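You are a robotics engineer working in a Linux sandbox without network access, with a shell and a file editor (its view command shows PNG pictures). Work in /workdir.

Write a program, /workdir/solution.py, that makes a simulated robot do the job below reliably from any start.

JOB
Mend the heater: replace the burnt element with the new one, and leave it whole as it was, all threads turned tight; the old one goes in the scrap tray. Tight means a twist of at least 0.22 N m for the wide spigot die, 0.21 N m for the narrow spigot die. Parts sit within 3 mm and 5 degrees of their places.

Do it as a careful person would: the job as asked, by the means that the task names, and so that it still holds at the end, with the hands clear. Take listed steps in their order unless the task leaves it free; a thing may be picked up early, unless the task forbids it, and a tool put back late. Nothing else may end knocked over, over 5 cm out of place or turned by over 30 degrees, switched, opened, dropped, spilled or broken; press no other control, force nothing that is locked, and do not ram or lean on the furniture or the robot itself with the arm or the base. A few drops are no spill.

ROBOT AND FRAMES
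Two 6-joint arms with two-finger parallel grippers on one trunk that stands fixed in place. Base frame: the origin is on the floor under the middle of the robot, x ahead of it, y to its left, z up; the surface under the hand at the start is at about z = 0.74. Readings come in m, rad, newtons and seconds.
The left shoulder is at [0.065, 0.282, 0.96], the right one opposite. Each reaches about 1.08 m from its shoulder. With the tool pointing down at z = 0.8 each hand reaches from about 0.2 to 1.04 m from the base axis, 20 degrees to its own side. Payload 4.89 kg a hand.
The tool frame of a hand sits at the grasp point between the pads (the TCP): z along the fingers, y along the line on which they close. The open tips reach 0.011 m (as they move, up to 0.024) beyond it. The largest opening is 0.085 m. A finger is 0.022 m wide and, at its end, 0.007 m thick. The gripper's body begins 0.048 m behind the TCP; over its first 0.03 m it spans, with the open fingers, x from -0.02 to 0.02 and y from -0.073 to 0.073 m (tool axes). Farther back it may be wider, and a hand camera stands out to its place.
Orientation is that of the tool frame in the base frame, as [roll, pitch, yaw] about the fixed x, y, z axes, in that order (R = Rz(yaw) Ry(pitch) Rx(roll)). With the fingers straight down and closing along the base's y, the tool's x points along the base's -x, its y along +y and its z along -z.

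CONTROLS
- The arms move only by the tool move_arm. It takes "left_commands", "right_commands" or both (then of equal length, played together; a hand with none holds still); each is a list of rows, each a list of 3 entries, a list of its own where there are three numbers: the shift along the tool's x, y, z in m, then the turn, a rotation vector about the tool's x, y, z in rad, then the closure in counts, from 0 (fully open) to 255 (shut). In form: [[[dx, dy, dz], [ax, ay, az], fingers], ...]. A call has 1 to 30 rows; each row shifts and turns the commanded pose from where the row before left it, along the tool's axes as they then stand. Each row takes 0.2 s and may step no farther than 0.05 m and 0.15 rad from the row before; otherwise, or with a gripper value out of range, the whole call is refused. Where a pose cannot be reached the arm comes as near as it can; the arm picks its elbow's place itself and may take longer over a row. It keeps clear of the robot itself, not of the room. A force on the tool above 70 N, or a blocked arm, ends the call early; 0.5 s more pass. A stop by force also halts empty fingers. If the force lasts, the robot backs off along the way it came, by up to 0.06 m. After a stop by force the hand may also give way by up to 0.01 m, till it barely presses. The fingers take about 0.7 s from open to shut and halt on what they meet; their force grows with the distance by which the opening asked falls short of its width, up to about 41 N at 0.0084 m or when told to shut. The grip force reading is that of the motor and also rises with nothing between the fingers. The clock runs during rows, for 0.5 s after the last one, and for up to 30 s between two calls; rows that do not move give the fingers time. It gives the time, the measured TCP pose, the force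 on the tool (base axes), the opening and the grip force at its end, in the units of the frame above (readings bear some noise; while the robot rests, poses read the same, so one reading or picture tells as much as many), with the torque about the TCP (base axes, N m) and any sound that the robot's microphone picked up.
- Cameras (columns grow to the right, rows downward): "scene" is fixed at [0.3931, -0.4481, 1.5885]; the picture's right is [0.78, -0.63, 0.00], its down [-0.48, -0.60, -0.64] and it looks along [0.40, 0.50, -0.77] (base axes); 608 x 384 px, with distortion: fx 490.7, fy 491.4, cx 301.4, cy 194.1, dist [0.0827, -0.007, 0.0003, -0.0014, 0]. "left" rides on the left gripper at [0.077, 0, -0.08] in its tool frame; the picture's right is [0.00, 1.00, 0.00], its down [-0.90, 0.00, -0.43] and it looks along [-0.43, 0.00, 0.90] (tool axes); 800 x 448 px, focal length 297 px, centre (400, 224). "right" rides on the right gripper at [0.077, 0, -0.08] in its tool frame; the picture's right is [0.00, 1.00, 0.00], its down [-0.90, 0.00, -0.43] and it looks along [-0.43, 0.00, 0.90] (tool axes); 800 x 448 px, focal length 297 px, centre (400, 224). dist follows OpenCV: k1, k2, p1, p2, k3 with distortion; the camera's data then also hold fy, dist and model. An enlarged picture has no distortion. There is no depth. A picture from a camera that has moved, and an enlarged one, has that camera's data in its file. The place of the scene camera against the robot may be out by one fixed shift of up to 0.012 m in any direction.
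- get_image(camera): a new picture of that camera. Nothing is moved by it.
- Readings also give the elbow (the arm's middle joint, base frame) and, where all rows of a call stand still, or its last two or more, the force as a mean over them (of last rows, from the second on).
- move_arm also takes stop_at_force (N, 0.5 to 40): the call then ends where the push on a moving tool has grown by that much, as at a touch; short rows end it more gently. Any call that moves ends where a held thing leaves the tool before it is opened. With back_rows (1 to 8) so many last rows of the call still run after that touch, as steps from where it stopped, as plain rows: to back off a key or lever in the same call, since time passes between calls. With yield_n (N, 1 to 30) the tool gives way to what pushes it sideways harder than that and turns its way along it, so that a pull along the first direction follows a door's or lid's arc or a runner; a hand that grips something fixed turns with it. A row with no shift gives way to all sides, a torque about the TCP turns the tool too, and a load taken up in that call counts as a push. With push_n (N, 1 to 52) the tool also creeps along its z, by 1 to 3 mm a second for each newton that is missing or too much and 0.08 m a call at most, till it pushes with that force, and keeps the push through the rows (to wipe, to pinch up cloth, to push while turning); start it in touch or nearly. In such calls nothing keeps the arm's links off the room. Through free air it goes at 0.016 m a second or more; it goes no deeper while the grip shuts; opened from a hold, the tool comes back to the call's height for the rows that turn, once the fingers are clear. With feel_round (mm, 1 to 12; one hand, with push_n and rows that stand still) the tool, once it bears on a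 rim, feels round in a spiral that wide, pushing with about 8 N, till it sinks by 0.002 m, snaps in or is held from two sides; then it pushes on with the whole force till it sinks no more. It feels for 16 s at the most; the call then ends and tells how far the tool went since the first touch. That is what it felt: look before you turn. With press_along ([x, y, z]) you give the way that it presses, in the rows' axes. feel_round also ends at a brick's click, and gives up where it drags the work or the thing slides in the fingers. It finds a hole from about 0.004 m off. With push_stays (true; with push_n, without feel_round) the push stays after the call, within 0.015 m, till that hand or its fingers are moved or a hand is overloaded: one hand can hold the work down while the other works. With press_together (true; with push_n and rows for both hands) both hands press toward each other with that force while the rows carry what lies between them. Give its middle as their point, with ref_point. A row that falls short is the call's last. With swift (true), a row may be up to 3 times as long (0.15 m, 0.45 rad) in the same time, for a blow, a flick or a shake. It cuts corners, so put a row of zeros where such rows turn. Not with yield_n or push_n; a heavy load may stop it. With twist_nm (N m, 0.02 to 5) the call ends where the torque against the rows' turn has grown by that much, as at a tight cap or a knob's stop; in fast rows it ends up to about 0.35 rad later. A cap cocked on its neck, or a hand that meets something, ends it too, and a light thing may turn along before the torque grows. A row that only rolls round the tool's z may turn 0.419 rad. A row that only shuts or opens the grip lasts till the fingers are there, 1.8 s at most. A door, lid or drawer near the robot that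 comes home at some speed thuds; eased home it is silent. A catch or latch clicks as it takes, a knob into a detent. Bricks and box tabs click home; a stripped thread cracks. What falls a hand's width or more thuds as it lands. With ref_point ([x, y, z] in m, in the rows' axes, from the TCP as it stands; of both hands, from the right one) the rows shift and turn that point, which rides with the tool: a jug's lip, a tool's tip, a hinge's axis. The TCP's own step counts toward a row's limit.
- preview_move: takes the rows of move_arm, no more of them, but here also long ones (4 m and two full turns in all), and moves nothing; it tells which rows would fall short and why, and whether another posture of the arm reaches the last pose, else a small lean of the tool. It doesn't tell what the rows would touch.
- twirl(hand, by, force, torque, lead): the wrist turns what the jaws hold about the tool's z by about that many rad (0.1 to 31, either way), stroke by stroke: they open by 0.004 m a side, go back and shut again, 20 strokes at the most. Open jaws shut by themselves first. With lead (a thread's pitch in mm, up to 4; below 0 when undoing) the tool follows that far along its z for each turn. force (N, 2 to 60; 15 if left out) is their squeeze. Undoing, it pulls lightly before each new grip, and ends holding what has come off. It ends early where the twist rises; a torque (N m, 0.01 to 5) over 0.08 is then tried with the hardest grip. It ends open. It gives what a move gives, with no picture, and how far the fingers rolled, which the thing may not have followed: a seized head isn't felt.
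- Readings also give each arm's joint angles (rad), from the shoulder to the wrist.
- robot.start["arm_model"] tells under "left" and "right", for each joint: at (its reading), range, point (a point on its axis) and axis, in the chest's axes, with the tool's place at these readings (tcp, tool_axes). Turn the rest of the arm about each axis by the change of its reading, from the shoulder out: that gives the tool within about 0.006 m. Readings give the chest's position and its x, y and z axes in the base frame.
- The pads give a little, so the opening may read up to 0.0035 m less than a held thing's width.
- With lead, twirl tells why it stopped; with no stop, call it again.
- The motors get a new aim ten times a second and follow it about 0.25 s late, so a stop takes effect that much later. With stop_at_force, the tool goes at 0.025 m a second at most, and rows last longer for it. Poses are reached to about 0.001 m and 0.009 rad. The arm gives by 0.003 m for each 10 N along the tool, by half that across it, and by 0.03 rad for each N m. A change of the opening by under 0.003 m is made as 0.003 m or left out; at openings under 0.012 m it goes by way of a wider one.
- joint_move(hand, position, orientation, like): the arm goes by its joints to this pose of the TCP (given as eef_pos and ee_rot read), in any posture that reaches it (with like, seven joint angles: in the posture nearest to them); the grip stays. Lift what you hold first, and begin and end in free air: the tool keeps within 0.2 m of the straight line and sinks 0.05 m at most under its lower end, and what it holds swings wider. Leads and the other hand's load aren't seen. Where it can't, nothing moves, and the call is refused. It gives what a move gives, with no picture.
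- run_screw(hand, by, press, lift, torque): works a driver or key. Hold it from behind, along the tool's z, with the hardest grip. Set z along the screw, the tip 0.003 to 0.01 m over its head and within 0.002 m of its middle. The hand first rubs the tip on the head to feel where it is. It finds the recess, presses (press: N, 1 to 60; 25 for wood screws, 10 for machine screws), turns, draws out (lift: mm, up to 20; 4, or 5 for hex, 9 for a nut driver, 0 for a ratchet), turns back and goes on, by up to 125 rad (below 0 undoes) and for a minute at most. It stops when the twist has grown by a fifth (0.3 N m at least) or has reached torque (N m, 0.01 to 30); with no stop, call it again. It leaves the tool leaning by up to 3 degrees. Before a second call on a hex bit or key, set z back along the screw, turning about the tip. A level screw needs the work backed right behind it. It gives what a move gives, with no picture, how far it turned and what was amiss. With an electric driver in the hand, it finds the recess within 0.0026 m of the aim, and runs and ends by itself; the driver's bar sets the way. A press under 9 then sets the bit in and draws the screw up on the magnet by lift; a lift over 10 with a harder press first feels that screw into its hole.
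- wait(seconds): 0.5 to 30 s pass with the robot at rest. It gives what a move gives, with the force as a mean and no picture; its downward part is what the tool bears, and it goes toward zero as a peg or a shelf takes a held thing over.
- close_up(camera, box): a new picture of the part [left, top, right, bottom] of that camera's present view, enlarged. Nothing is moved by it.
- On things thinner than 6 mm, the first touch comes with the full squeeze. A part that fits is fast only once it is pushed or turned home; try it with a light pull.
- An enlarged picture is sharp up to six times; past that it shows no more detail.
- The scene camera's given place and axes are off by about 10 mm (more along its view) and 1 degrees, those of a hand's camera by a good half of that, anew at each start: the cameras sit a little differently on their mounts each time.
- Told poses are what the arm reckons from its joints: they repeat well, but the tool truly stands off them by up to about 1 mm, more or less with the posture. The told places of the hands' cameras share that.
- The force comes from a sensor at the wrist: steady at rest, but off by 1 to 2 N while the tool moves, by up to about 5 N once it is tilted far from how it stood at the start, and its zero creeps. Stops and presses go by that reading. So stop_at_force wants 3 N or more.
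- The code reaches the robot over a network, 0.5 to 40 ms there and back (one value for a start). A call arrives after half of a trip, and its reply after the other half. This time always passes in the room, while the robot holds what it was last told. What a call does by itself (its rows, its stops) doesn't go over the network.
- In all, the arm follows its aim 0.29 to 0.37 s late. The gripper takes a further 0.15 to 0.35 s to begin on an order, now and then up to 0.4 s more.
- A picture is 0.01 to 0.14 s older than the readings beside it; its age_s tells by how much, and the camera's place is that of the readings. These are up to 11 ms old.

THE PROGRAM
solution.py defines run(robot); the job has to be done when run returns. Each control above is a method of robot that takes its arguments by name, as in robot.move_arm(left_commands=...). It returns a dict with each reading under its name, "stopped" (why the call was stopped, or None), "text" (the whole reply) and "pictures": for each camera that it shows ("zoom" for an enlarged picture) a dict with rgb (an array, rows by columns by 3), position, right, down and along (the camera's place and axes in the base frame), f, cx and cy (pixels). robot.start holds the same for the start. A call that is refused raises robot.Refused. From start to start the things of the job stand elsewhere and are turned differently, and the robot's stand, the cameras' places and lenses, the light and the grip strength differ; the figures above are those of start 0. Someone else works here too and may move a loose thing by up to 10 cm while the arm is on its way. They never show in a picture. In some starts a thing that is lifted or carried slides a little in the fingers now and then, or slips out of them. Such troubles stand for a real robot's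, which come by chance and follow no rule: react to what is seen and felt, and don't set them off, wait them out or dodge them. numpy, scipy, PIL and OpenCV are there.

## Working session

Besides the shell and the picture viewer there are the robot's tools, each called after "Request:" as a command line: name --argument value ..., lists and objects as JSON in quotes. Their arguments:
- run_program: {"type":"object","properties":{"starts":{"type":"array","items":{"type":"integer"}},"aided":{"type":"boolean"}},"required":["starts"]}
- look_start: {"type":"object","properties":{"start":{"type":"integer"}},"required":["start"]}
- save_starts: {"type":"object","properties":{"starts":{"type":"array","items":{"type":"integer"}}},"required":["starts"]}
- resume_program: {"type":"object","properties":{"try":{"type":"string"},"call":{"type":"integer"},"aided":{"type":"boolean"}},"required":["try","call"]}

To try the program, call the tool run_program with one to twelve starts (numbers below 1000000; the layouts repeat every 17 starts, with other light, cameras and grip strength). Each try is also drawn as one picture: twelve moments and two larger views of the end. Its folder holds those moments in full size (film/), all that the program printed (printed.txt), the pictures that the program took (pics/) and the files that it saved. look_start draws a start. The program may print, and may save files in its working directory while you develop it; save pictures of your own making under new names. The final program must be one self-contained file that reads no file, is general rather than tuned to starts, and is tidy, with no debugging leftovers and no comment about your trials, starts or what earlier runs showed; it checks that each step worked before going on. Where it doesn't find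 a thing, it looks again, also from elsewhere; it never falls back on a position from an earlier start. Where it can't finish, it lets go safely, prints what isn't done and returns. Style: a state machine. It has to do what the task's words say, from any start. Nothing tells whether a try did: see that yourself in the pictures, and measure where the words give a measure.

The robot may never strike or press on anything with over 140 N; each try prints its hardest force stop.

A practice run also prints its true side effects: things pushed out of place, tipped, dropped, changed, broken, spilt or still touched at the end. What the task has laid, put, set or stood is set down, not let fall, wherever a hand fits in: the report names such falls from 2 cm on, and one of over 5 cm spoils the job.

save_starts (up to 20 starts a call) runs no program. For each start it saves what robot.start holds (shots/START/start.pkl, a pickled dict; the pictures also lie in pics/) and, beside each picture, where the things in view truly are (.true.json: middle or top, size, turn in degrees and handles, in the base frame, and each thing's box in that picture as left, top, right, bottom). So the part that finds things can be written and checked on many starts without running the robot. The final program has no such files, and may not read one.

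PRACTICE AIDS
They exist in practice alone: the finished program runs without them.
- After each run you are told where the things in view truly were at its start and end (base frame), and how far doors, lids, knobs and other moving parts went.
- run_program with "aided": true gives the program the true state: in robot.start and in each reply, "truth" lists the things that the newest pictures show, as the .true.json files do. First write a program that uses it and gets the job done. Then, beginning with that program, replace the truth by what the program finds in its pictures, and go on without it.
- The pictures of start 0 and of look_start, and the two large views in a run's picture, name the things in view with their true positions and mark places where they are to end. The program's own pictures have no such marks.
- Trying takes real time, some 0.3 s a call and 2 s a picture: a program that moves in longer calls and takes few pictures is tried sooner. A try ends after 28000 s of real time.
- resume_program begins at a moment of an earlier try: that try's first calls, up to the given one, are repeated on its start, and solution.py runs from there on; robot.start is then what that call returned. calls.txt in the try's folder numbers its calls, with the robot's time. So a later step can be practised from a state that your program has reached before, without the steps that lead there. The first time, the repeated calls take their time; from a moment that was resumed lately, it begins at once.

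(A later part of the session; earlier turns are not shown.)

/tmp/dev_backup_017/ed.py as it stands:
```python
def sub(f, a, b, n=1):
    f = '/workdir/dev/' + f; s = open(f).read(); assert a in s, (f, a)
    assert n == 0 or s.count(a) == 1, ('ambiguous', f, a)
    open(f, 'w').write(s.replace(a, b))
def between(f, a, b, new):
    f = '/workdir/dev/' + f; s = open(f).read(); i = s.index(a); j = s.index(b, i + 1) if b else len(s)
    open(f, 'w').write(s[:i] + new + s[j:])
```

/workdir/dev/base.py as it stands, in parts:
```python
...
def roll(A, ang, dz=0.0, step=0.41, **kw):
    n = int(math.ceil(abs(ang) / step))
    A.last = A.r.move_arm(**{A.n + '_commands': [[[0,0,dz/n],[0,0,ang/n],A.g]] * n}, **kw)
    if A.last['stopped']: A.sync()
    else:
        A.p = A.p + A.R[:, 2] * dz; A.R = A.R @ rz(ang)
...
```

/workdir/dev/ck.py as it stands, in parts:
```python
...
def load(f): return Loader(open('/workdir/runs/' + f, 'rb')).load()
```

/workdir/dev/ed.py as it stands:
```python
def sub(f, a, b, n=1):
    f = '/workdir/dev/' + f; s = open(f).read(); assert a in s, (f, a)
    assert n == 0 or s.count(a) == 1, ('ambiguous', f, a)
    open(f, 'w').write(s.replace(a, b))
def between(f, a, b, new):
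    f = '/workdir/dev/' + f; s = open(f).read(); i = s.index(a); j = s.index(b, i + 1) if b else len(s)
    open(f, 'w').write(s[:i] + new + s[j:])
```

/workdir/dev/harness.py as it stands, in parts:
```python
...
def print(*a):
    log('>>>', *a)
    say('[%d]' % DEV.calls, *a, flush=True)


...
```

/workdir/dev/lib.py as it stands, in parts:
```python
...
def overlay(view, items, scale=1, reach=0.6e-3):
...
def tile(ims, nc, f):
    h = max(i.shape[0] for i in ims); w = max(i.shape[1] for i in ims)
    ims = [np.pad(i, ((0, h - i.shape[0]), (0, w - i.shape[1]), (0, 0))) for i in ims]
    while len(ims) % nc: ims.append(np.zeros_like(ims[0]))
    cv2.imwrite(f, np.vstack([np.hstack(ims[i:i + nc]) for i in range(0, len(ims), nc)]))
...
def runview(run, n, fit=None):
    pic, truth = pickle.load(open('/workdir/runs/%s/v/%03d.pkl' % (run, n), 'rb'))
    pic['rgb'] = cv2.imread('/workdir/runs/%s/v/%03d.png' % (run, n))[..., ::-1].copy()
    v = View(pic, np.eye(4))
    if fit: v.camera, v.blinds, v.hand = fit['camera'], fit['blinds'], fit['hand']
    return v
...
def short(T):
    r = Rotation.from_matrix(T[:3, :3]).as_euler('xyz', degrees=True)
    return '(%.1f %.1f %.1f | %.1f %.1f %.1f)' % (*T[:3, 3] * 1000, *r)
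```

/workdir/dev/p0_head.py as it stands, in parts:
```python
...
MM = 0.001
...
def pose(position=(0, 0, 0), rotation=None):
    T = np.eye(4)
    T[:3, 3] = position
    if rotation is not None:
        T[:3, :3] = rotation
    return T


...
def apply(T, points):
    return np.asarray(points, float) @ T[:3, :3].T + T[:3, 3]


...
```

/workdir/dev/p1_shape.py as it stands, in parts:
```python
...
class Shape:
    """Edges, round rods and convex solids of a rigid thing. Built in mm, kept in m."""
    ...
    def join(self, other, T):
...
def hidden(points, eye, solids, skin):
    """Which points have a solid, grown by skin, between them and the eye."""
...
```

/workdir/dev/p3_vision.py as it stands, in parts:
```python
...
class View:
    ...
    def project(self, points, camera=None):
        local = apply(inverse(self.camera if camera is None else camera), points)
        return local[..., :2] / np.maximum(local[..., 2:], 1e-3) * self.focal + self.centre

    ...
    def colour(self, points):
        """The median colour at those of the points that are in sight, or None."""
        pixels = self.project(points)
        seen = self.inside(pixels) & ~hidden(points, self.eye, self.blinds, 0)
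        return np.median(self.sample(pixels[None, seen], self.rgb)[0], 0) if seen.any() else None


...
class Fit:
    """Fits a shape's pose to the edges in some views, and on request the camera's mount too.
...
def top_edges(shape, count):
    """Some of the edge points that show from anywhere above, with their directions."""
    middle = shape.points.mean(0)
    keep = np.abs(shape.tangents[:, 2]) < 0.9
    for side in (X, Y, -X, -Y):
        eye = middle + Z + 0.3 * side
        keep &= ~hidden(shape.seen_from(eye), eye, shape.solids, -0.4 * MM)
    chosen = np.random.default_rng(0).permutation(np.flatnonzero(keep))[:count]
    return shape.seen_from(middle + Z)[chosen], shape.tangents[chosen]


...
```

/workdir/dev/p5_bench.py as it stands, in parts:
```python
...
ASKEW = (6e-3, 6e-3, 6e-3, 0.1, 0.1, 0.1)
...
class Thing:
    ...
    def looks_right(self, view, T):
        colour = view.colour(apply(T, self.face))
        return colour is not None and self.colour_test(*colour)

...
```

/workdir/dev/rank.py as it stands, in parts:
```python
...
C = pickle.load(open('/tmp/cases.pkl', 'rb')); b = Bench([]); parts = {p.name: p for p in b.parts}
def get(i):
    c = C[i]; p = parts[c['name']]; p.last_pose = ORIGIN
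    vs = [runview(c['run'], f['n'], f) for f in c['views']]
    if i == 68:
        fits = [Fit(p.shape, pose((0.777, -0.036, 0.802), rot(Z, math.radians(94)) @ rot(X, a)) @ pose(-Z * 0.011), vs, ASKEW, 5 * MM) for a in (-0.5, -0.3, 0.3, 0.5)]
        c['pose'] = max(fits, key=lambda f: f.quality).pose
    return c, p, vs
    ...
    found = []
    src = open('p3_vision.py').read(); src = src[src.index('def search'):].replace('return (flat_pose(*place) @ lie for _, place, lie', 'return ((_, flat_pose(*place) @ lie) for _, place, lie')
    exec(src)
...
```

```bash
cd /workdir/dev; python3 - <<'E'
from ed import *
sub('p3_vision.py', '''    """Some of the edge points that show from anywhere above, with their directions."""
    middle = shape.points.mean(0)
    keep = np.abs(shape.tangents[:, 2]) < 0.9
''', '''    """Some of the edge points that show from anywhere above, with their directions. Small holes are left out."""
    middle = shape.points.mean(0)
    is_smooth = (shape.tangents * np.roll(shape.tangents, 1, 0)).sum(1) > 0.9
    keep = is_smooth & (np.abs(shape.tangents[:, 2]) < 0.9)
''')
E
cat > rank3.py <<'E'
from rank import *
for i in map(int, sys.argv[1:]):
    found, true = pickle.load(open('/tmp/found%d.pkl' % i, 'rb'))
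    c = C[i]; p = parts[c['name']]; vs = [runview(c['run'], f['n'], f) for f in c['views']]
    tree = cKDTree(apply(true, p.shape.points)); out = []; cache = {}
    def extent(T):
        k = tuple(T[2, :3].round(3))
        if k not in cache:
            pts, _ = top_edges(Shape().join(p.shape, pose(rotation=T[:3, :3])), 90)
            cache[k] = len(np.unique((pts[:, :2] / 0.004).round(), axis=0)) / 90
        return cache[k]
    for power, seen in ((0, 0), (0, 1), (0.25, 1), (0.5, 1)):
        tried, hits = [], []
        for k, (s, T) in enumerate(sorted(found[:10000], key=lambda f: -f[0] * extent(f[1]) ** power)[:3000]):
            points = apply(T, p.shape.points[::10])
            if any(np.linalg.norm(points - o, axis=1).max() < 0.012 for o in tried) or not any(p.looks_right(v, T) for v in vs): continue
            if seen and hidden(points, vs[-1].eye, vs[-1].blinds, 0).mean() > 0.5: continue
            tried.append(points)
            d = max(tree.query(points)[0].max(), cKDTree(apply(T, p.shape.points)).query(tree.data[::10])[0].max())
            if d < 0.008: hits.append((len(tried), k, round(float(s), 2)))
            if len(tried) > 100 or hits: break
        out.append((power, seen, hits))
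    print(i, p.name, 'top %.2f' % found[0][0], out, flush=True)
E
(python3 rank.py 68 2 60 >/dev/null 2>&1; python3 rank3.py 68 2 60 > /tmp/r1.txt 2>&1) & (python3 rank.py 1 7 >/dev/null 2>&1; python3 rank3.py 1 7 8 9 39 42 2>&1); wait; cat /tmp/r1.txt
```

```text
1 heat shield top 0.60 [(0, 0, [(1, 0, 0.6)]), (0, 1, [(1, 0, 0.6)]), (0.25, 1, [(1, 0, 0.6)]), (0.5, 1, [(3, 2, 0.6)])]
7 wide die top 0.60 [(0, 0, [(7, 23, 0.5)]), (0, 1, [(7, 23, 0.5)]), (0.25, 1, [(8, 25, 0.5)]), (0.5, 1, [(13, 32, 0.5)])]
8 flat plate top 0.64 [(0, 0, [(1, 0, 0.64)]), (0, 1, [(1, 0, 0.64)]), (0.25, 1, [(1, 0, 0.64)]), (0.5, 1, [(1, 0, 0.64)])]
9 flat plate top 0.65 [(0, 0, [(1, 0, 0.65)]), (0, 1, [(1, 0, 0.65)]), (0.25, 1, []), (0.5, 1, [])]
39 new element top 0.53 [(0, 0, [(8, 12, 0.52)]), (0, 1, [(8, 12, 0.52)]), (0.25, 1, [(4, 7, 0.52)]), (0.5, 1, [(5, 14, 0.52)])]
42 burnt element top 0.50 [(0, 0, [(1, 0, 0.5)]), (0, 1, [(1, 0, 0.5)]), (0.25, 1, [(2, 1, 0.49)]), (0.5, 1, [(1, 0, 0.49)])]
68 heat shield top 0.61 [(0, 0, []), (0, 1, []), (0.25, 1, []), (0.5, 1, [])]
2 narrow die top 0.65 [(0, 0, [(1, 0, 0.65)]), (0, 1, [(1, 0, 0.65)]), (0.25, 1, [(1, 0, 0.63)]), (0.5, 1, [(1, 0, 0.63)])]
60 narrow die top 0.63 [(0, 0, [(1, 0, 0.63)]), (0, 1, [(1, 0, 0.63)]), (0.25, 1, [(5, 4, 0.63)]), (0.5, 1, [(10, 12, 0.63)])]
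```

```bash
cd /workdir/dev; cat > /tmp/a.py <<'E'
import sys; sys.path.insert(0,'/workdir/dev')
from rank import *
c,p,vs=get(68); true=c['pose']
f=Fit(p.shape,true,vs,ASKEW,3*MM); print(short(f.pose),f.quality,f.share,[v.colour(apply(true,p.face)) for v in vs])
found,_=pickle.load(open('/tmp/found68.pkl','rb')); tree=cKDTree(apply(true,p.shape.points))
ds=[max(tree.query(apply(T,p.shape.points[::10]))[0].max(),0) for s,T in found]
for k in np.flatnonzero(np.array(ds)<0.009)[:8]:
    g=Fit(p.shape,found[k][1],vs,ASKEW,5*MM)
    print(k,'%.2f'%found[k][0],'%.1f'%(ds[k]*1000),short(found[k][1]),'%.2f'%g.quality)
for k in (0,1,2,10,100,300,1000): print(k,'%.2f'%found[k][0],short(found[k][1]))
ims=[]
for v in vs:
    im=overlay(v,[(p.shape,true)],4); x,y=(v.project(true[None,:3,3])[0]*4).astype(int); ims.append(im[y-230:y+230,x-230:x+230])
tile(ims,3,'/tmp/o.png')
E
python3 /tmp/a.py 2>/dev/null
```

```text
(782.4 -37.3 790.5 | -26.0 0.9 94.0) 0.1343549342197978 0.9523928944618599 [array([ 98., 102.,  90.]), array([102., 110.,  99.]), array([90., 75., 75.])]
0 0.61 (780.8 9.1 771.5 | 54.0 -72.0 37.5)
1 0.61 (784.6 15.4 775.9 | 93.4 -90.0 0.0)
2 0.60 (786.0 15.4 775.9 | 89.1 -90.0 0.0)
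10 0.60 (785.7 15.4 775.9 | 90.0 90.0 0.0)
100 0.52 (788.1 7.1 781.5 | -54.0 -72.0 144.0)
300 0.49 (782.6 17.9 765.9 | -1.7 -90.0 0.0)
1000 0.45 (781.8 -41.6 765.9 | 71.1 -90.0 0.0)
```

View /tmp/o.png

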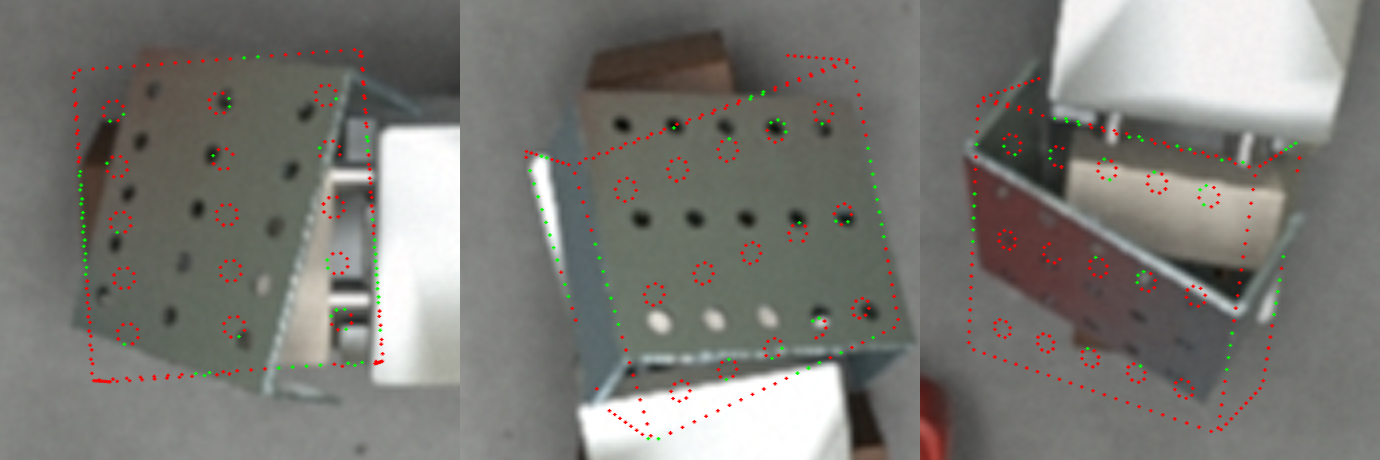

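```bash
cd /workdir/dev; ls; wc -l p*.py; cat p5_bench.py
```

```text
b1.py
b2.py
b3.py
b4.py
b5.py
bak024
bak034
base.py
build.py
bundle.py
cal1.pkl
cases.py
chaos.py
ck.py
e1.py
e2.py
e3.py
e4.py
ed.py
exp_die.py
exp_seat.py
grid.py
harness.py
lg.py
lib.py
margins.py
old
p0_head.py
p1_shape.py
p2_parts.py
p3_vision.py
p4_arm.py
p5_bench.py
p6_job.py
qs.py
rank.py
rank2.py
rank3.py
seats.py
seats2.py
showfit.py
t1.py
t10.py
t11.py
t12.py
t2.py
t3.py
t4.py
t5.py
t6.py
t7.py
t8.py
t9.py
tcal.py
tdrop.py
tflip.py
tight.py
tmp.png
trest.py
tshield.py
twin.py
why.py
x1.py
x2.py
xh.py
xj.py
  102 p0_head.py
  125 p1_shape.py
  142 p2_parts.py
  243 p3_vision.py
  237 p4_arm.py
  534 p5_bench.py
  755 p6_job.py
 2138 total


# ---------------------------------------------------------------- the things on the bench

TABLE_LEVEL = 0.74
BOARD_THICKNESS = 10 * MM
FIXTURE_HEIGHT = 30 * MM
BOARD = np.array([(-368, -175), (372, 155)]) * MM
STUD_TOP = 34 * MM
TRAY_FLOOR = 4 * MM
TRAY_INSIDE = np.array([103, 43]) * MM
CARRY_HEIGHT = 35 * MM
ROOMS_OVER_STUDS = np.array([20, 15, 10, 6]) * MM
PARKING_ROOM = 35 * MM
ELBOW_ROOM = 60 * MM

ANY_YAW = (-math.pi, math.pi)
HALF_TURN = (0, math.pi)

# How far a pose may be from its guess: x, y, z in m and the turns about them in rad.
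LEVEL = (6e-3, 6e-3, 0.7e-3, 2e-3, 2e-3, 0.1)
ROUGH = (8e-3, 8e-3, 5e-3, 0.015, 0.015, 0.1)
ASKEW = (6e-3, 6e-3, 6e-3, 0.1, 0.1, 0.1)
IN_FIXTURE = (2e-3, 2e-3, 1e-5, 1e-4, 1e-4, 0.02)
ON_SEAT = (1e-3, 1e-3, 3e-3, 0.01, 0.02, 0.02)
IN_GRIP = (0.5e-3, 0.5e-3, 0.3e-3, 4e-3, 4e-3, 0.01)
BETWEEN_PADS = (3e-3, 1e-3, 1e-3, 4e-3, 4e-3, 0.01)
SLID = (4e-3, 1e-3, 4e-3, 0.02, 0.1, 0.03)
MOUNT = (6e-3, 6e-3, 6e-3, 0.012, 0.012, 0.012)

GOOD_FIT = 0.42
SURE_FIT = 0.5
PLAIN_FIT = 0.65

# Where a part can be held, in mm: the place along it, its height there, how far above its underside
# the fingertips stop, its width for each yaw of the tool in degrees, and the drawbacks.
Hold = collections.namedtuple("Hold", "x height tip_level widths cost")

# The tool's pose in a part's frame, the widths of the part and of the open fingers there, how far
# the tool backs off to be clear of the part, its lean and yaw in degrees, and its drawbacks.
Grasp = collections.namedtuple("Grasp", "tool width opening backing lean yaw cost")
MAKESHIFT_COST = 70


def is_orange(r, g, b):
    return r > 1.08 * g and g > 1.3 * b


def is_red(r, g, b):
    return r > 1.45 * np.maximum(g, b) + 6


def is_dark(r, g, b):
    return max(r, g, b) < 130


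def is_brown(r, g, b):
    return r > 1.3 * b and b < 130


def is_pale(r, g, b):
    return min(r, g, b) > 90 and r < 1.5 * b


def is_plain(r, g, b):
    return r < 1.6 * b


def is_any(r, g, b):
    return True


def patch(x, y, z):
    """Nine points of a level face that spans these half lengths, at this height, in mm."""
    return np.array([(i * x, j * y, z) for i in (-1, 0, 1) for j in (-1, 0, 1)]) * MM


class Thing:
    """Something that can be found by its shape and by the colour of a patch on it.

    Its pose is None while it is not known. A thing with HALF_TURN yaws looks the same from both ends.
    """

    def __init__(self, name, shape, face, colour_test, yaws=ANY_YAW):
        self.name, self.shape, self.face, self.colour_test, self.yaws = name, shape, face, colour_test, yaws
        self.pose = self.last_pose = None

    def looks_right(self, view, T):
        colour = view.colour(apply(T, self.face))
        return colour is not None and self.colour_test(*colour)

    def corners(self, T=None):
        return apply(self.pose if T is None else T, self.shape.corners)

    def rests(self):
        """How it may lie on a level surface."""
        return [ORIGIN]

    def lose(self):
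        self.pose, self.last_pose = None, self.pose

    def find(self, T):
        """Takes on a measured pose, keeping the ends as they were if they look the same."""
        last = self.last_pose if self.pose is None else self.pose
        turned_round = self.yaws == HALF_TURN and last is not None and np.trace(last[:3, :2].T @ T[:3, :2]) < 0
        self.pose = T @ flat_pose(0, 0, 0, math.pi) if turned_round else T


class Part(Thing):
    """A part of the heater, with the hand that usually takes it, its seat in mm and its holds."""

    threaded = False

    def __init__(self, name, shape, face, colour_test, yaws, side, seat, holds, stands_proud=0):
        super().__init__(name, shape, face, colour_test, yaws)
        self.side, self.seat, self.stands_proud = side, pose(np.array(seat) * MM), stands_proud * MM
        self.outline = np.vstack([shape.corners, shape.points[::4]])
        self.size = np.ptp(shape.corners, axis=0)
        self.is_stubby, self.rolls_over = (self.size[:2] < 3 * self.size[2]).tolist()
        self.grasps = [grasp for hold in holds for grasp in (*self.plain_grasps(hold), *self.edgewise_grasps(hold))]
        self.mounted = self.fastened = True
        self.finished = False

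    def grasps_at(self, pads, R, width, yaw, cost):
        """The grasps with the middle between the pads at this point, opening wide or sparingly."""
        tool = pose(pads * MM + R[:, 2] * (11 * MM - tip_reach(width)), R)
        backing = tip_reach(width) - apply(inverse(tool), self.shape.corners)[:, 2].min() + 8 * MM
        lean = round(math.degrees(math.atan2(math.hypot(*R[:2, 2]), -R[2, 2])))
        return [Grasp(tool, width, width + (13 - spared) * MM, backing, lean, yaw, cost + lean + 3 * spared)
                for spared in (0, 6)]

    def plain_grasps(self, hold):
        leans = (0, 10, -10, 20, -20, 30, -30, 60, -60) + (90, -90, 120, -120, 150, -150, 180) * self.rolls_over
        level = hold.tip_level + 11
        for lean, (yaw, width), shallower in itertools.product(leans, hold.widths.items(), (0, 3, 6)):
            R = rot(Z, math.radians(yaw)) @ rot(Y, math.radians(lean)) @ DOWN
            pads = np.array([hold.x, 0, np.interp(abs(lean), (60, 120), (level, hold.height - level))])
            cost = hold.cost + 3 * shallower + 3 * (hold.widths[0] - width)
            yield from self.grasps_at(pads - R[:, 2] * shallower, R, width * MM, yaw, cost)

    def edgewise_grasps(self, hold):
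        """Grasps by top and underside, for a part that lies on its edge."""
        rolls = (90, -90) if hold.cost < MAKESHIFT_COST else ()
        for lean, (yaw, width), roll in itertools.product((0, 20, -20), hold.widths.items(), rolls):
            R = rot(Z, math.radians(yaw)) @ rot(X, math.radians(roll)) @ rot(Y, math.radians(lean)) @ DOWN
            pads = np.array([hold.x, 0, hold.height / 2]) - R[:, 2] * max(width / 2 - 10, 0)
            yield from self.grasps_at(pads, R, hold.height * MM, yaw, hold.cost + abs(lean))

    def meets_pads(self, grasp):
        """Whether both pads find something to bear on."""
        pad = np.mgrid[-9:10, -4:0, -30:-2].reshape(3, -1).T * MM + (0, grasp.width / 2, tip_reach(grasp.width))
        return all(clearance(apply(grasp.tool, pad * (1, side, 1)), self.shape.solids) < 0 for side in (1, -1))

    def lies(self):
        """How it can be put down: upright, turned part of the way there, or as it is."""
        axes, angles = ((Y, X), (90, -90)) if self.is_stubby else ((X,), (50, -50, 118, -118))
        turns = [rot(axis, angle) for axis in axes for angle in np.radians(angles)]
        as_it_is = rot(Z, -heading(self.pose)) @ self.pose[:3, :3]
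        return [self.shape.resting(R) for R in (np.eye(3), *turns, as_it_is)]

    def rests(self):
        if self.last_pose is None or not self.rolls_over:
            return [ORIGIN]
        turns = [rot(X, k * math.pi / 2) for k in range(4)] + [rot(Y, math.pi / 2)] * self.is_stubby
        return [self.shape.resting(R) for R in turns]

    def tumbles(self):
        """The tilts and heights in which it may have come to rest after a fall."""
        most_pitch = math.pi / 2 if self.is_stubby else 0.8
        most_roll = math.pi if self.rolls_over else math.pi / 2
        pitches, rolls = (np.linspace(-most, most, 1 + 2 * round(most / min(0.3, 0.02 / size)))
                          for most, size in zip((most_pitch, most_roll), self.size))
        return [moved(self.shape.resting(rot(Y, pitch) @ rot(X, roll)), Z * height)
                for pitch, roll, height in itertools.product(pitches, rolls, np.linspace(-0.01, 0.06, 8))]


class Die(Part):
    """A round part that screws onto a stud."""

    threaded = True

    def __init__(self, name, radius, colour_test, x):
        widths = dict.fromkeys((0, 45, -45, 90, -90, 135, -135, 180), 2 * radius + 1)
        super().__init__(name, die_shape(radius), patch(radius / 3, radius / 3, 27), colour_test, HALF_TURN, "left",
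                         seat=(x, 0, 24), holds=[Hold(0, 30, 12, widths, 0)], stands_proud=5)

    def find(self, T):
        """Takes on a measured pose, turned about the die's axis so that its y is level, and square if it stands."""
        x, y, z = T[:3, 2]
        towards = rot(Z, math.atan2(y, x))
        R = towards @ rot(Y, math.atan2(math.hypot(x, y), z))
        self.pose = pose(T[:3, 3], R @ towards.T if z > 0.98 else R @ towards if z < -0.98 else R)


class Bench:
    """What is known of the things and where they are."""

    def __init__(self, arms):
        self.arms = arms
        self.wide = Die("wide die", 19.55, is_orange, 0)
        self.narrow = Die("narrow die", 14.55, is_dark, STUD_PITCH)
        self.shield = Part("heat shield", shield_shape(), patch(10, 15, 22), is_plain, HALF_TURN, "right",
                           seat=(-67.8, 0, 7.2), holds=[Hold(0, 22.5, 8.5, {0: 56, 180: 56, 90: 52, -90: 52}, 0)],
                           stands_proud=1.5)
        self.plate = Part("flat plate", plate_shape(), patch(30, 12, 10) + X * 0.01, is_plain, ANY_YAW, "left",
                          seat=(0, 0, 14),
                          holds=[Hold(x, 10, 2, {180: 48.4, 0: 48.4}, abs(x - 20)) for x in (20, -5, 45)])
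        by_block = [Hold(0, 22, 10, {180: 40, 0: 40, 90: 16, -90: 16}, 0)]
        by_tubes = [Hold(x, 8, 1.5, {180: 34, 0: 34}, MAKESHIFT_COST + x) for x in (50, 110)]
        self.burnt, self.new = self.elements = [
            Part(name, element_shape(), patch(4, 12, 22), test, ANY_YAW, "right",
                 seat=(-68, 0, 6), holds=by_block + by_tubes)
            for name, test in (("burnt element", is_brown), ("new element", is_pale))]
        self.new.mounted = self.new.fastened = False
        self.parts = [self.burnt, self.new, self.plate, self.shield, self.wide, self.narrow]
        self.tray = Thing("scrap tray", tray_shape(), patch(85, 30, 4), is_red, HALF_TURN)
        self.leaflet = Thing("leaflet", leaflet_shape(), patch(0, 200, 5), is_plain)
        self.heater = Thing("heater", None, patch(9, 9, 54), is_orange)
        self.grooved = grooved_shape()
        self.fixture = Shape().prism(box(-112, 80, -38, 38), -30, 9).prism(box(80, 110, -12, 12), -30, 9)
        self.saddles = Shape().prism(box(-17, 16, -35, 35), -30, 0).prism(box(48, 78, -32, 32), -30, 0)
        self.ground = Shape().prism(box(*BOARD.T.ravel() / MM), -50, -30).prism(box(-900, 900, -900, 900), -900, -40)
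        self.shunned = []
        self.update_heater()

    def update_heater(self, T=None):
        """Brings the heater's shape, and the poses of the parts on it, up to date."""
        heater = self.heater
        heater.pose = heater.pose if T is None else T
        heater.shape = Shape().join(self.grooved, ORIGIN)
        heater.colour_test = is_orange if self.wide.mounted else is_any
        for part in self.parts:
            if part.mounted:
                proud = Z * (0 if part.fastened else part.stands_proud)
                heater.shape.join(part.shape, moved(part.seat, proud))
                part.pose = None if heater.pose is None else moved(self.seat_of(part), proud)

    def mark(self, part, mounted, fastened=False):
        part.mounted, part.fastened = mounted, fastened
        self.update_heater()

    def seat_of(self, part):
        T = self.heater.pose @ part.seat
        return pose(T[:3, 3]) if part.threaded else T

    @property
    def mat_level(self):
        return self.heater.pose[2, 3] - FIXTURE_HEIGHT

    def carry_level(self, arm, part, T, hand):
        """How high the part's underside is carried over pose T, with the hand at the given pose on the part.

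        A part may slide in the fingers at any time, so it gets as much room over the studs as the reach allows.
        """
        low, base = part.corners(T)[:, 2].min(), self.heater.pose[2, 3]
        levels = base + STUD_TOP + ROOMS_OVER_STUDS if low > base else [self.mat_level + CARRY_HEIGHT]
        levels = np.maximum(levels, low + 0.012)
        return next((z for z in levels[:-1] if arm.reaches(moved(T, Z * (z - low + 4 * MM)) @ hand)), levels[-1])

    def carrying(self, arm, part, T, hand):
        """The tool's pose that carries the part over pose T."""
        return moved(T, Z * (self.carry_level(arm, part, T, hand) - part.corners(T)[:, 2].min())) @ hand

    def solids(self, but=()):
        """The solids of all things whose places are known, apart from those named and those held."""
        held = [arm.held for arm in self.arms]
        solids = [s for thing in self.parts + [self.tray, self.leaflet]
                  if thing.pose is not None and thing not in but and thing not in held
                  for s in thing.shape.solids_at(thing.pose)]
        if self.heater.pose is not None and self.heater not in but:
            solids += self.grooved.solids_at(self.heater.pose) + self.fixture.solids_at(self.heater.pose)
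        return solids

    def floor(self):
        """The solids of the board and the table."""
        return [] if self.heater.pose is None else self.ground.solids_at(self.heater.pose)

    # -- judging

    def is_on_seat(self, part, T, proud=0.0):
        """Whether the pose is that of the part's seat, or above it by no more than proud, with no end riding up."""
        seat = self.seat_of(part)
        miss, rises = offset(seat, T), (part.corners(T) - part.corners(seat))[:, 2]
        miss[2] -= np.clip(miss[2], 0, proud)
        return (np.linalg.norm(miss[:3]) < 2.3 * MM and np.linalg.norm(miss[3:]) < 0.045
                and rises.max() < proud + 2.8 * MM)

    def closes_across_heater(self, tool):
        """A tight die is held steadily only by fingers that close across the heater."""
        return abs(tool[:3, 1] @ self.heater.pose[:3, 0]) < 0.4

    def is_on_board(self, points):
        local = apply(inverse(self.heater.pose), points)[:, :2]
        return ((local > BOARD[0] + 0.02) & (local < BOARD[1] - 0.02)).all()

    def is_in_tray(self, part):
        corners = apply(inverse(self.tray.pose), part.corners())
        return (np.abs(corners[:, :2]) < TRAY_INSIDE).all() and corners[:, 2].max() < TRAY_FLOOR + part.size[2] + 4 * MM

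    def lies_well(self, part):
        """Whether a loose part stands upright on the board or table, and touches nothing else."""
        return (part.pose[2, 2] > 0.99 and part.corners()[:, 2].min() < self.mat_level + 2.5 * MM
                and not self.is_in_tray(part)
                and clearance(apply(part.pose, part.outline), self.solids(but=[part])) > 2 * MM)

    def loose_parts(self):
        return [part for part in self.parts if not part.mounted and part.pose is not None]

    def is_covered(self, part):
        """Whether another loose part lies over this one."""
        def blocks(other, one, way):
            points = apply(one.pose, one.outline) + 5 * MM * way
            return hidden(points, points[0] + 10 * way, other.shape.solids_at(other.pose), -0.4 * MM).any()

        return any(blocks(other, part, Z) or blocks(part, other, -Z)
                   for other in self.loose_parts() if other is not part)

    def neighbours(self, part):
        """The loose parts close to this one, the nearest first."""
        points = apply(part.pose, part.outline)
        gaps = {other: clearance(points, other.shape.solids_at(other.pose))
                for other in self.loose_parts() if not (other is part or other.finished)}
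        return sorted((other for other in gaps if gaps[other] < ELBOW_ROOM), key=gaps.get)

    # -- measuring

    def view_for(self, view, thing):
        """The view made ready for measuring one thing: the others may hide parts of it."""
        view = view.reduced_to(thing.colour_test) if thing is self.tray else copy.copy(view)
        but = [thing, self.heater] + [p for p in self.parts if p.mounted and thing is self.heater]
        view.blinds = view.hand + self.solids(but)
        for arm in self.arms:
            if arm.held not in (None, thing):
                view.blinds += arm.held.shape.solids_at(arm.tool @ arm.grip)
        return view

    def is_in_sight(self, view, thing):
        """Whether the view shows enough of the thing's place to tell if it is there."""
        edges = Edges(self.view_for(view, thing), thing.shape, thing.pose, 1 * MM)
        return edges.count > 0.38 * edges.facing

    def fit(self, views, thing, *tries, reach=4 * MM, pivot=ORIGIN, margin=0.06):
        """The best sound fit from (guess, spread) pairs, or None. A later pair must fit better by the margin."""
        views, best = [self.view_for(view, thing) for view in views], None
        for guess, spread in tries:
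            fit = thorough_fit(thing.shape, guess, views, spread, reach, pivot)
            note_fit(views, thing, guess, spread, fit)  #DEV
            if best is None or fit.quality > best.quality + margin:
                best = fit
            if best.quality > 0.8:
                break
        return best if best.quality > GOOD_FIT and best.share > 0.3 else None

    def fit_gripped(self, view, part, *tries, reach, pivot):
        """Fits a part between the fingers. An element's pitch shows poorly from there, so a change must be plain."""
        return self.fit([view], part, *tries, reach=reach, pivot=pivot, margin=0.2 if part in self.elements else 0.06)

    def fit_loose(self, views, thing, guess):
        """Fits a thing that lies flat on the table, the board or the tray's floor, or in some other way."""
        lie = max(thing.rests(), key=lambda rest: rest[2, :3] @ guess[2, :3])
        foot = guess @ inverse(lie)
        flats = [flat_pose(*foot[:2, 3], self.mat_level + step, heading(foot))
                 for step in (-BOARD_THICKNESS, 0, TRAY_FLOOR)]
        flat = min(flats, key=lambda T: distance(T, foot))
        tries = [(flat @ lie, LEVEL)] if foot[2, 2] > 0.99 and distance(flat, foot) < 3.5 * MM else []
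        fit = self.fit(views, thing, *tries, (guess, ASKEW), reach=5 * MM, pivot=inverse(lie))
        return fit if fit and self.is_plausible(views, thing, fit) else None

    def fit_either_way_up(self, views, thing, guess):
        """Fits a loose thing to close views, which can tell whether it lies the other way up than it seemed."""
        guesses = [guess]
        if len(thing.rests()) > 1:
            guesses.append(guess @ turned(ORIGIN, rot(X, math.pi), Z * thing.size[2] / 2))
        fits = [self.fit_loose(views, thing, T) for T in guesses]
        return max(filter(None, fits), key=lambda fit: fit.quality + 0.02 * fit.pose[2, 2], default=None)

    def is_plausible(self, views, thing, fit):
        """Whether a loose thing has its own colour and cuts into nothing. A plain fit outweighs other loose parts."""
        colours = [self.view_for(view, thing).colour(apply(fit.pose, thing.face)) for view in views]
        matches = [thing.colour_test(*colour) for colour in colours if colour is not None]
        but = [thing, self.heater, self.leaflet] + (self.loose_parts() if fit.quality > PLAIN_FIT else [])
        solids = self.solids(but) + self.floor() + self.saddles.solids_at(self.heater.pose)
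        return (any(matches) or not matches) and clearance(apply(fit.pose, thing.shape.points), solids) > -3 * MM

    def spot(self, views, thing, centre, radius, spread=None, lies=(ORIGIN,)):
        """The best fit of a thing anywhere within a radius of the centre, or None."""
        ready, tried, fits = [self.view_for(view, thing) for view in views], [], []
        for T in itertools.islice(search(ready, thing.shape, np.array(centre), radius, thing.yaws, lies), 3000):
            points = apply(T, thing.shape.points[::10])
            if (not any(thing.looks_right(view, T) for view in ready)
                    or any(np.linalg.norm(points - other, axis=1).max() < 0.012 for other in tried)):
                continue
            tried.append(points)
            fit = self.fit(views, thing, (T, spread), reach=5 * MM) if spread else self.fit_loose(views, thing, T)
            if fit and fit.share > 0.45:
                fits.append(fit)
            if len(tried) > 4 + math.sqrt(len(lies)) or fits and fits[-1].quality > 0.7:
                break
        return max(fits, key=lambda fit: fit.quality, default=None)

    # -- planning

    def obstacles_for(self, arm):
        other = next(a for a in self.arms if a is not arm)
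        return self.solids() + self.floor() + other.body().solids_at(other.tool)

    def travel(self, arm, goal):
        """Moves the tool to a pose by a short way that keeps well clear of everything."""
        solids, outline = self.obstacles_for(arm), arm.outline()

        def room(T):
            return clearance(apply(T, outline), solids)

        least = min(4 * MM, room(arm.tool), room(goal)) - 1 * MM
        best, best_cost = None, math.inf
        for length, stops in sorted(routes(arm.tool, goal), key=lambda route: route[0]):
            path = arm.path_through(stops) if length < best_cost else None
            if path is None:
                continue
            poses = [a @ nudge(offset(a, b) * s) for a, b in zip(path, path[1:]) for s in (1 / 3, 2 / 3, 1)]
            rooms = np.array([room(T) for T in poses] + [1.0])
            cost = length + (8.0 if arm.held else 2.0) * np.maximum(0.016 - rooms, 0).sum()
            if rooms.min() > least and cost < best_cost:
                best, best_cost = path, cost
        if best is None:
            raise Trouble(f"the {arm.side} hand has no clear way")
        arm.follow(best)

    def vantage(self, arm, T, target):
        """The pose, or one drawn back towards the arm's shoulder or turned, that is clear and within reach."""
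        back = unit((arm.pivots[0] - target) * (1, 1, 0))
        solids, outline = self.obstacles_for(arm), arm.outline()
        retreats = ((0, 0), (20, 0), (40, 0), (40, 10), (40, 20), (40, 30), (40, 40))
        for yaw, (shift, lean) in itertools.product((0, 90, -90, 180), retreats):
            R = rot(np.cross(Z, back), math.radians(lean)) @ rot(Z, math.radians(yaw))
            drawn = moved(turned(T, R, target), back * shift * MM)
            if clearance(apply(drawn, outline), solids) > 0.012 and arm.reaches(drawn):
                return drawn
        raise Trouble(f"the {arm.side} hand cannot get a view")

    def can_work(self, arm, part, place, grasp):
        """Whether the hand fits round the part at this place, and can come and go with and without it."""
        tool = place @ grasp.tool
        if tool[2, 2] > -0.42:
            return False
        before, hand = tool @ pose(-Z * grasp.backing), arm.body(grasp.opening).points
        points = np.vstack([apply(tool, hand), apply(before, hand), apply(tool, arm.body(grasp.width).points)])
        leaflet = self.leaflet.shape.solids_at(self.leaflet.pose)
        return (clearance(points, self.solids(but=[part]) + self.floor()) > 0.5 * MM
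                and clearance(points, leaflet) > 0.012
                and clearance(apply(grasp.tool, hand), part.shape.solids) > 0.5 * MM
                and all(arm.reaches(T, self.floor() + leaflet)
                        for T in (tool, before, self.carrying(arm, part, place, grasp.tool))))

    def free_spots(self, part, lie):
        """Poses for the part on the bare board, the handiest first. One that stays awkward is turned, for a change."""
        solids = self.solids(but=[part])
        grid = itertools.product(np.arange(-0.30, 0.27, 0.015), np.arange(-0.12, 0.135, 0.015), [-FIXTURE_HEIGHT])
        shoulder = next(arm.pivots[0] for arm in self.arms if arm.side == part.side)
        places = sorted(apply(self.heater.pose, list(grid)),
                        key=lambda p: np.linalg.norm(p - part.pose[:3, 3]) + 0.4 * np.abs(p - shoulder).sum())
        stays_awkward = lie[2, 2] < 0.9 and abs(lie[2, 2] - part.pose[2, 2]) < 0.3
        for turn in np.radians(np.roll((0, 90, -90, 180, 45, -45, 135, -135), -stays_awkward.astype(int))):
            spots = []
            for place in places:
                T = flat_pose(*place, heading(part.pose) + turn) @ lie
                if any(distance(T, spot) < 0.04 for spot in spots):
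                    continue
                points = apply(T, part.outline)
                if (self.is_on_board(points) and clearance(points, solids) > PARKING_ROOM
                        and clearance(points, self.shunned) > ELBOW_ROOM + 0.01):
                    spots.append(T)
            yield from spots

    def tray_spots(self, part):
        """Poses for the part in the middle of the tray, with the same face up as now."""
        lie = part.shape.resting(rot(X, math.pi * (part.pose[2, 2] < -0.5)))
        corners = apply(lie, part.shape.corners)
        lie = moved(lie, (corners.min(0) + corners.max(0)) * (-0.5, -0.5, 0))
        floor = self.tray.pose[:3, 3] + Z * TRAY_FLOOR
        return [flat_pose(*floor, heading(self.tray.pose) + yaw) @ lie for yaw in HALF_TURN]

    def ways_out(self, part):
        """Level shifts that slide the part into the open without running into anything, the best first."""
        solids, points = self.solids(but=[part]), apply(part.pose, part.outline)
        handle = apply(part.pose, [part.grasps[0].tool[:3, 3] * (1, 1, 0)])
        least = min(clearance(points, solids), 0) - 1 * MM
        along = math.atan2(part.pose[1, 0], part.pose[0, 0])
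        shifts = [rot(Z, along + k * math.pi / 12) @ X * length for length in (0.03, 0.06, 0.09) for k in range(24)]

        def merit(shift):
            off_board = not self.is_on_board(points + shift)
            return min(clearance(handle + shift, solids), 0.07) - 0.1 * np.linalg.norm(shift) - 0.02 * off_board

        for shift in sorted(shifts, key=merit, reverse=True):
            if all(clearance(points + shift * s, solids) > least for s in np.linspace(0, 1, 10)):
                yield shift

    def pushing_start(self, arm, part, shift):
        """A tool pose behind the part from which the shut fingers can push it by this shift, or None."""
        hand, way, solids = arm.body(0).points, unit(shift), self.solids(but=[part]) + self.floor()
        points, body = apply(part.pose, part.outline), part.shape.solids_at(part.pose)
        middle, level = points.mean(0), points[:, 2].min() + 3.5 * MM
        back = unit((arm.pivots[0] - middle) * (1, 1, 0))
        for lean, aside, turn in itertools.product((0, 0.45), (0, 10 * MM, -10 * MM), np.radians((0, 180, 90, -90))):
            R = rot(np.cross(Z, back), lean) @ facing_down(math.atan2(way[1], way[0]) + turn)
            tool = pose(middle + np.cross(Z, way) * aside - R[:, 2] * tip_reach(0), R)
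            tool = moved(tool, Z * (level - apply(tool, hand)[:, 2].min()))
            run_up = (moved(tool, -way * gap) for gap in np.arange(0.13, 0, -2 * MM))
            tool = next((T for T in run_up if clearance(apply(T, hand), body) < 5 * MM), tool)
            stops = [moved(tool, shift * s) for s in np.linspace(0, 1.1, 6)] + [moved(tool, Z * 0.04)]
            if (all(clearance(apply(T, hand), solids) > 2 * MM for T in stops)
                    and all(arm.reaches(T, self.floor()) for T in stops)):
                return tool
        return None


def slides_in_fingers():
    """Ways in which a part may have slid and swung between the pads, in the tool frame."""
    for pitch, x, z in itertools.product((0, 0.15, -0.15, 0.3, -0.3), (0, 7, -7), (0, 7)):
        yield moved(turned(ORIGIN, rot(Y, pitch), Z * 0.015), np.array([x, 0, z]) * MM)


def routes(start, goal):
    """Ways from pose to pose, as their lengths and stops: straight, or up, across and down."""
    top = max(start[2, 3], goal[2, 3])
    ways = [[goal]]
    for rise in (0, 0.012, 0.025, 0.045, 0.075, 0.12):
        up, over = (moved(T, Z * (top + rise - T[2, 3])) for T in (start, goal))
        near_up, near_over = moved(up, -X * 0.1), moved(over, -X * 0.1)
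        ways += [[up, over, goal], [up, goal], [over, goal], [up, near_up, near_over, over, goal]]
    for stops in ways:
        places = np.array([T[:3, 3] for T in [start] + stops])
        yield np.linalg.norm(np.diff(places, axis=0), axis=1).sum(), stops
```

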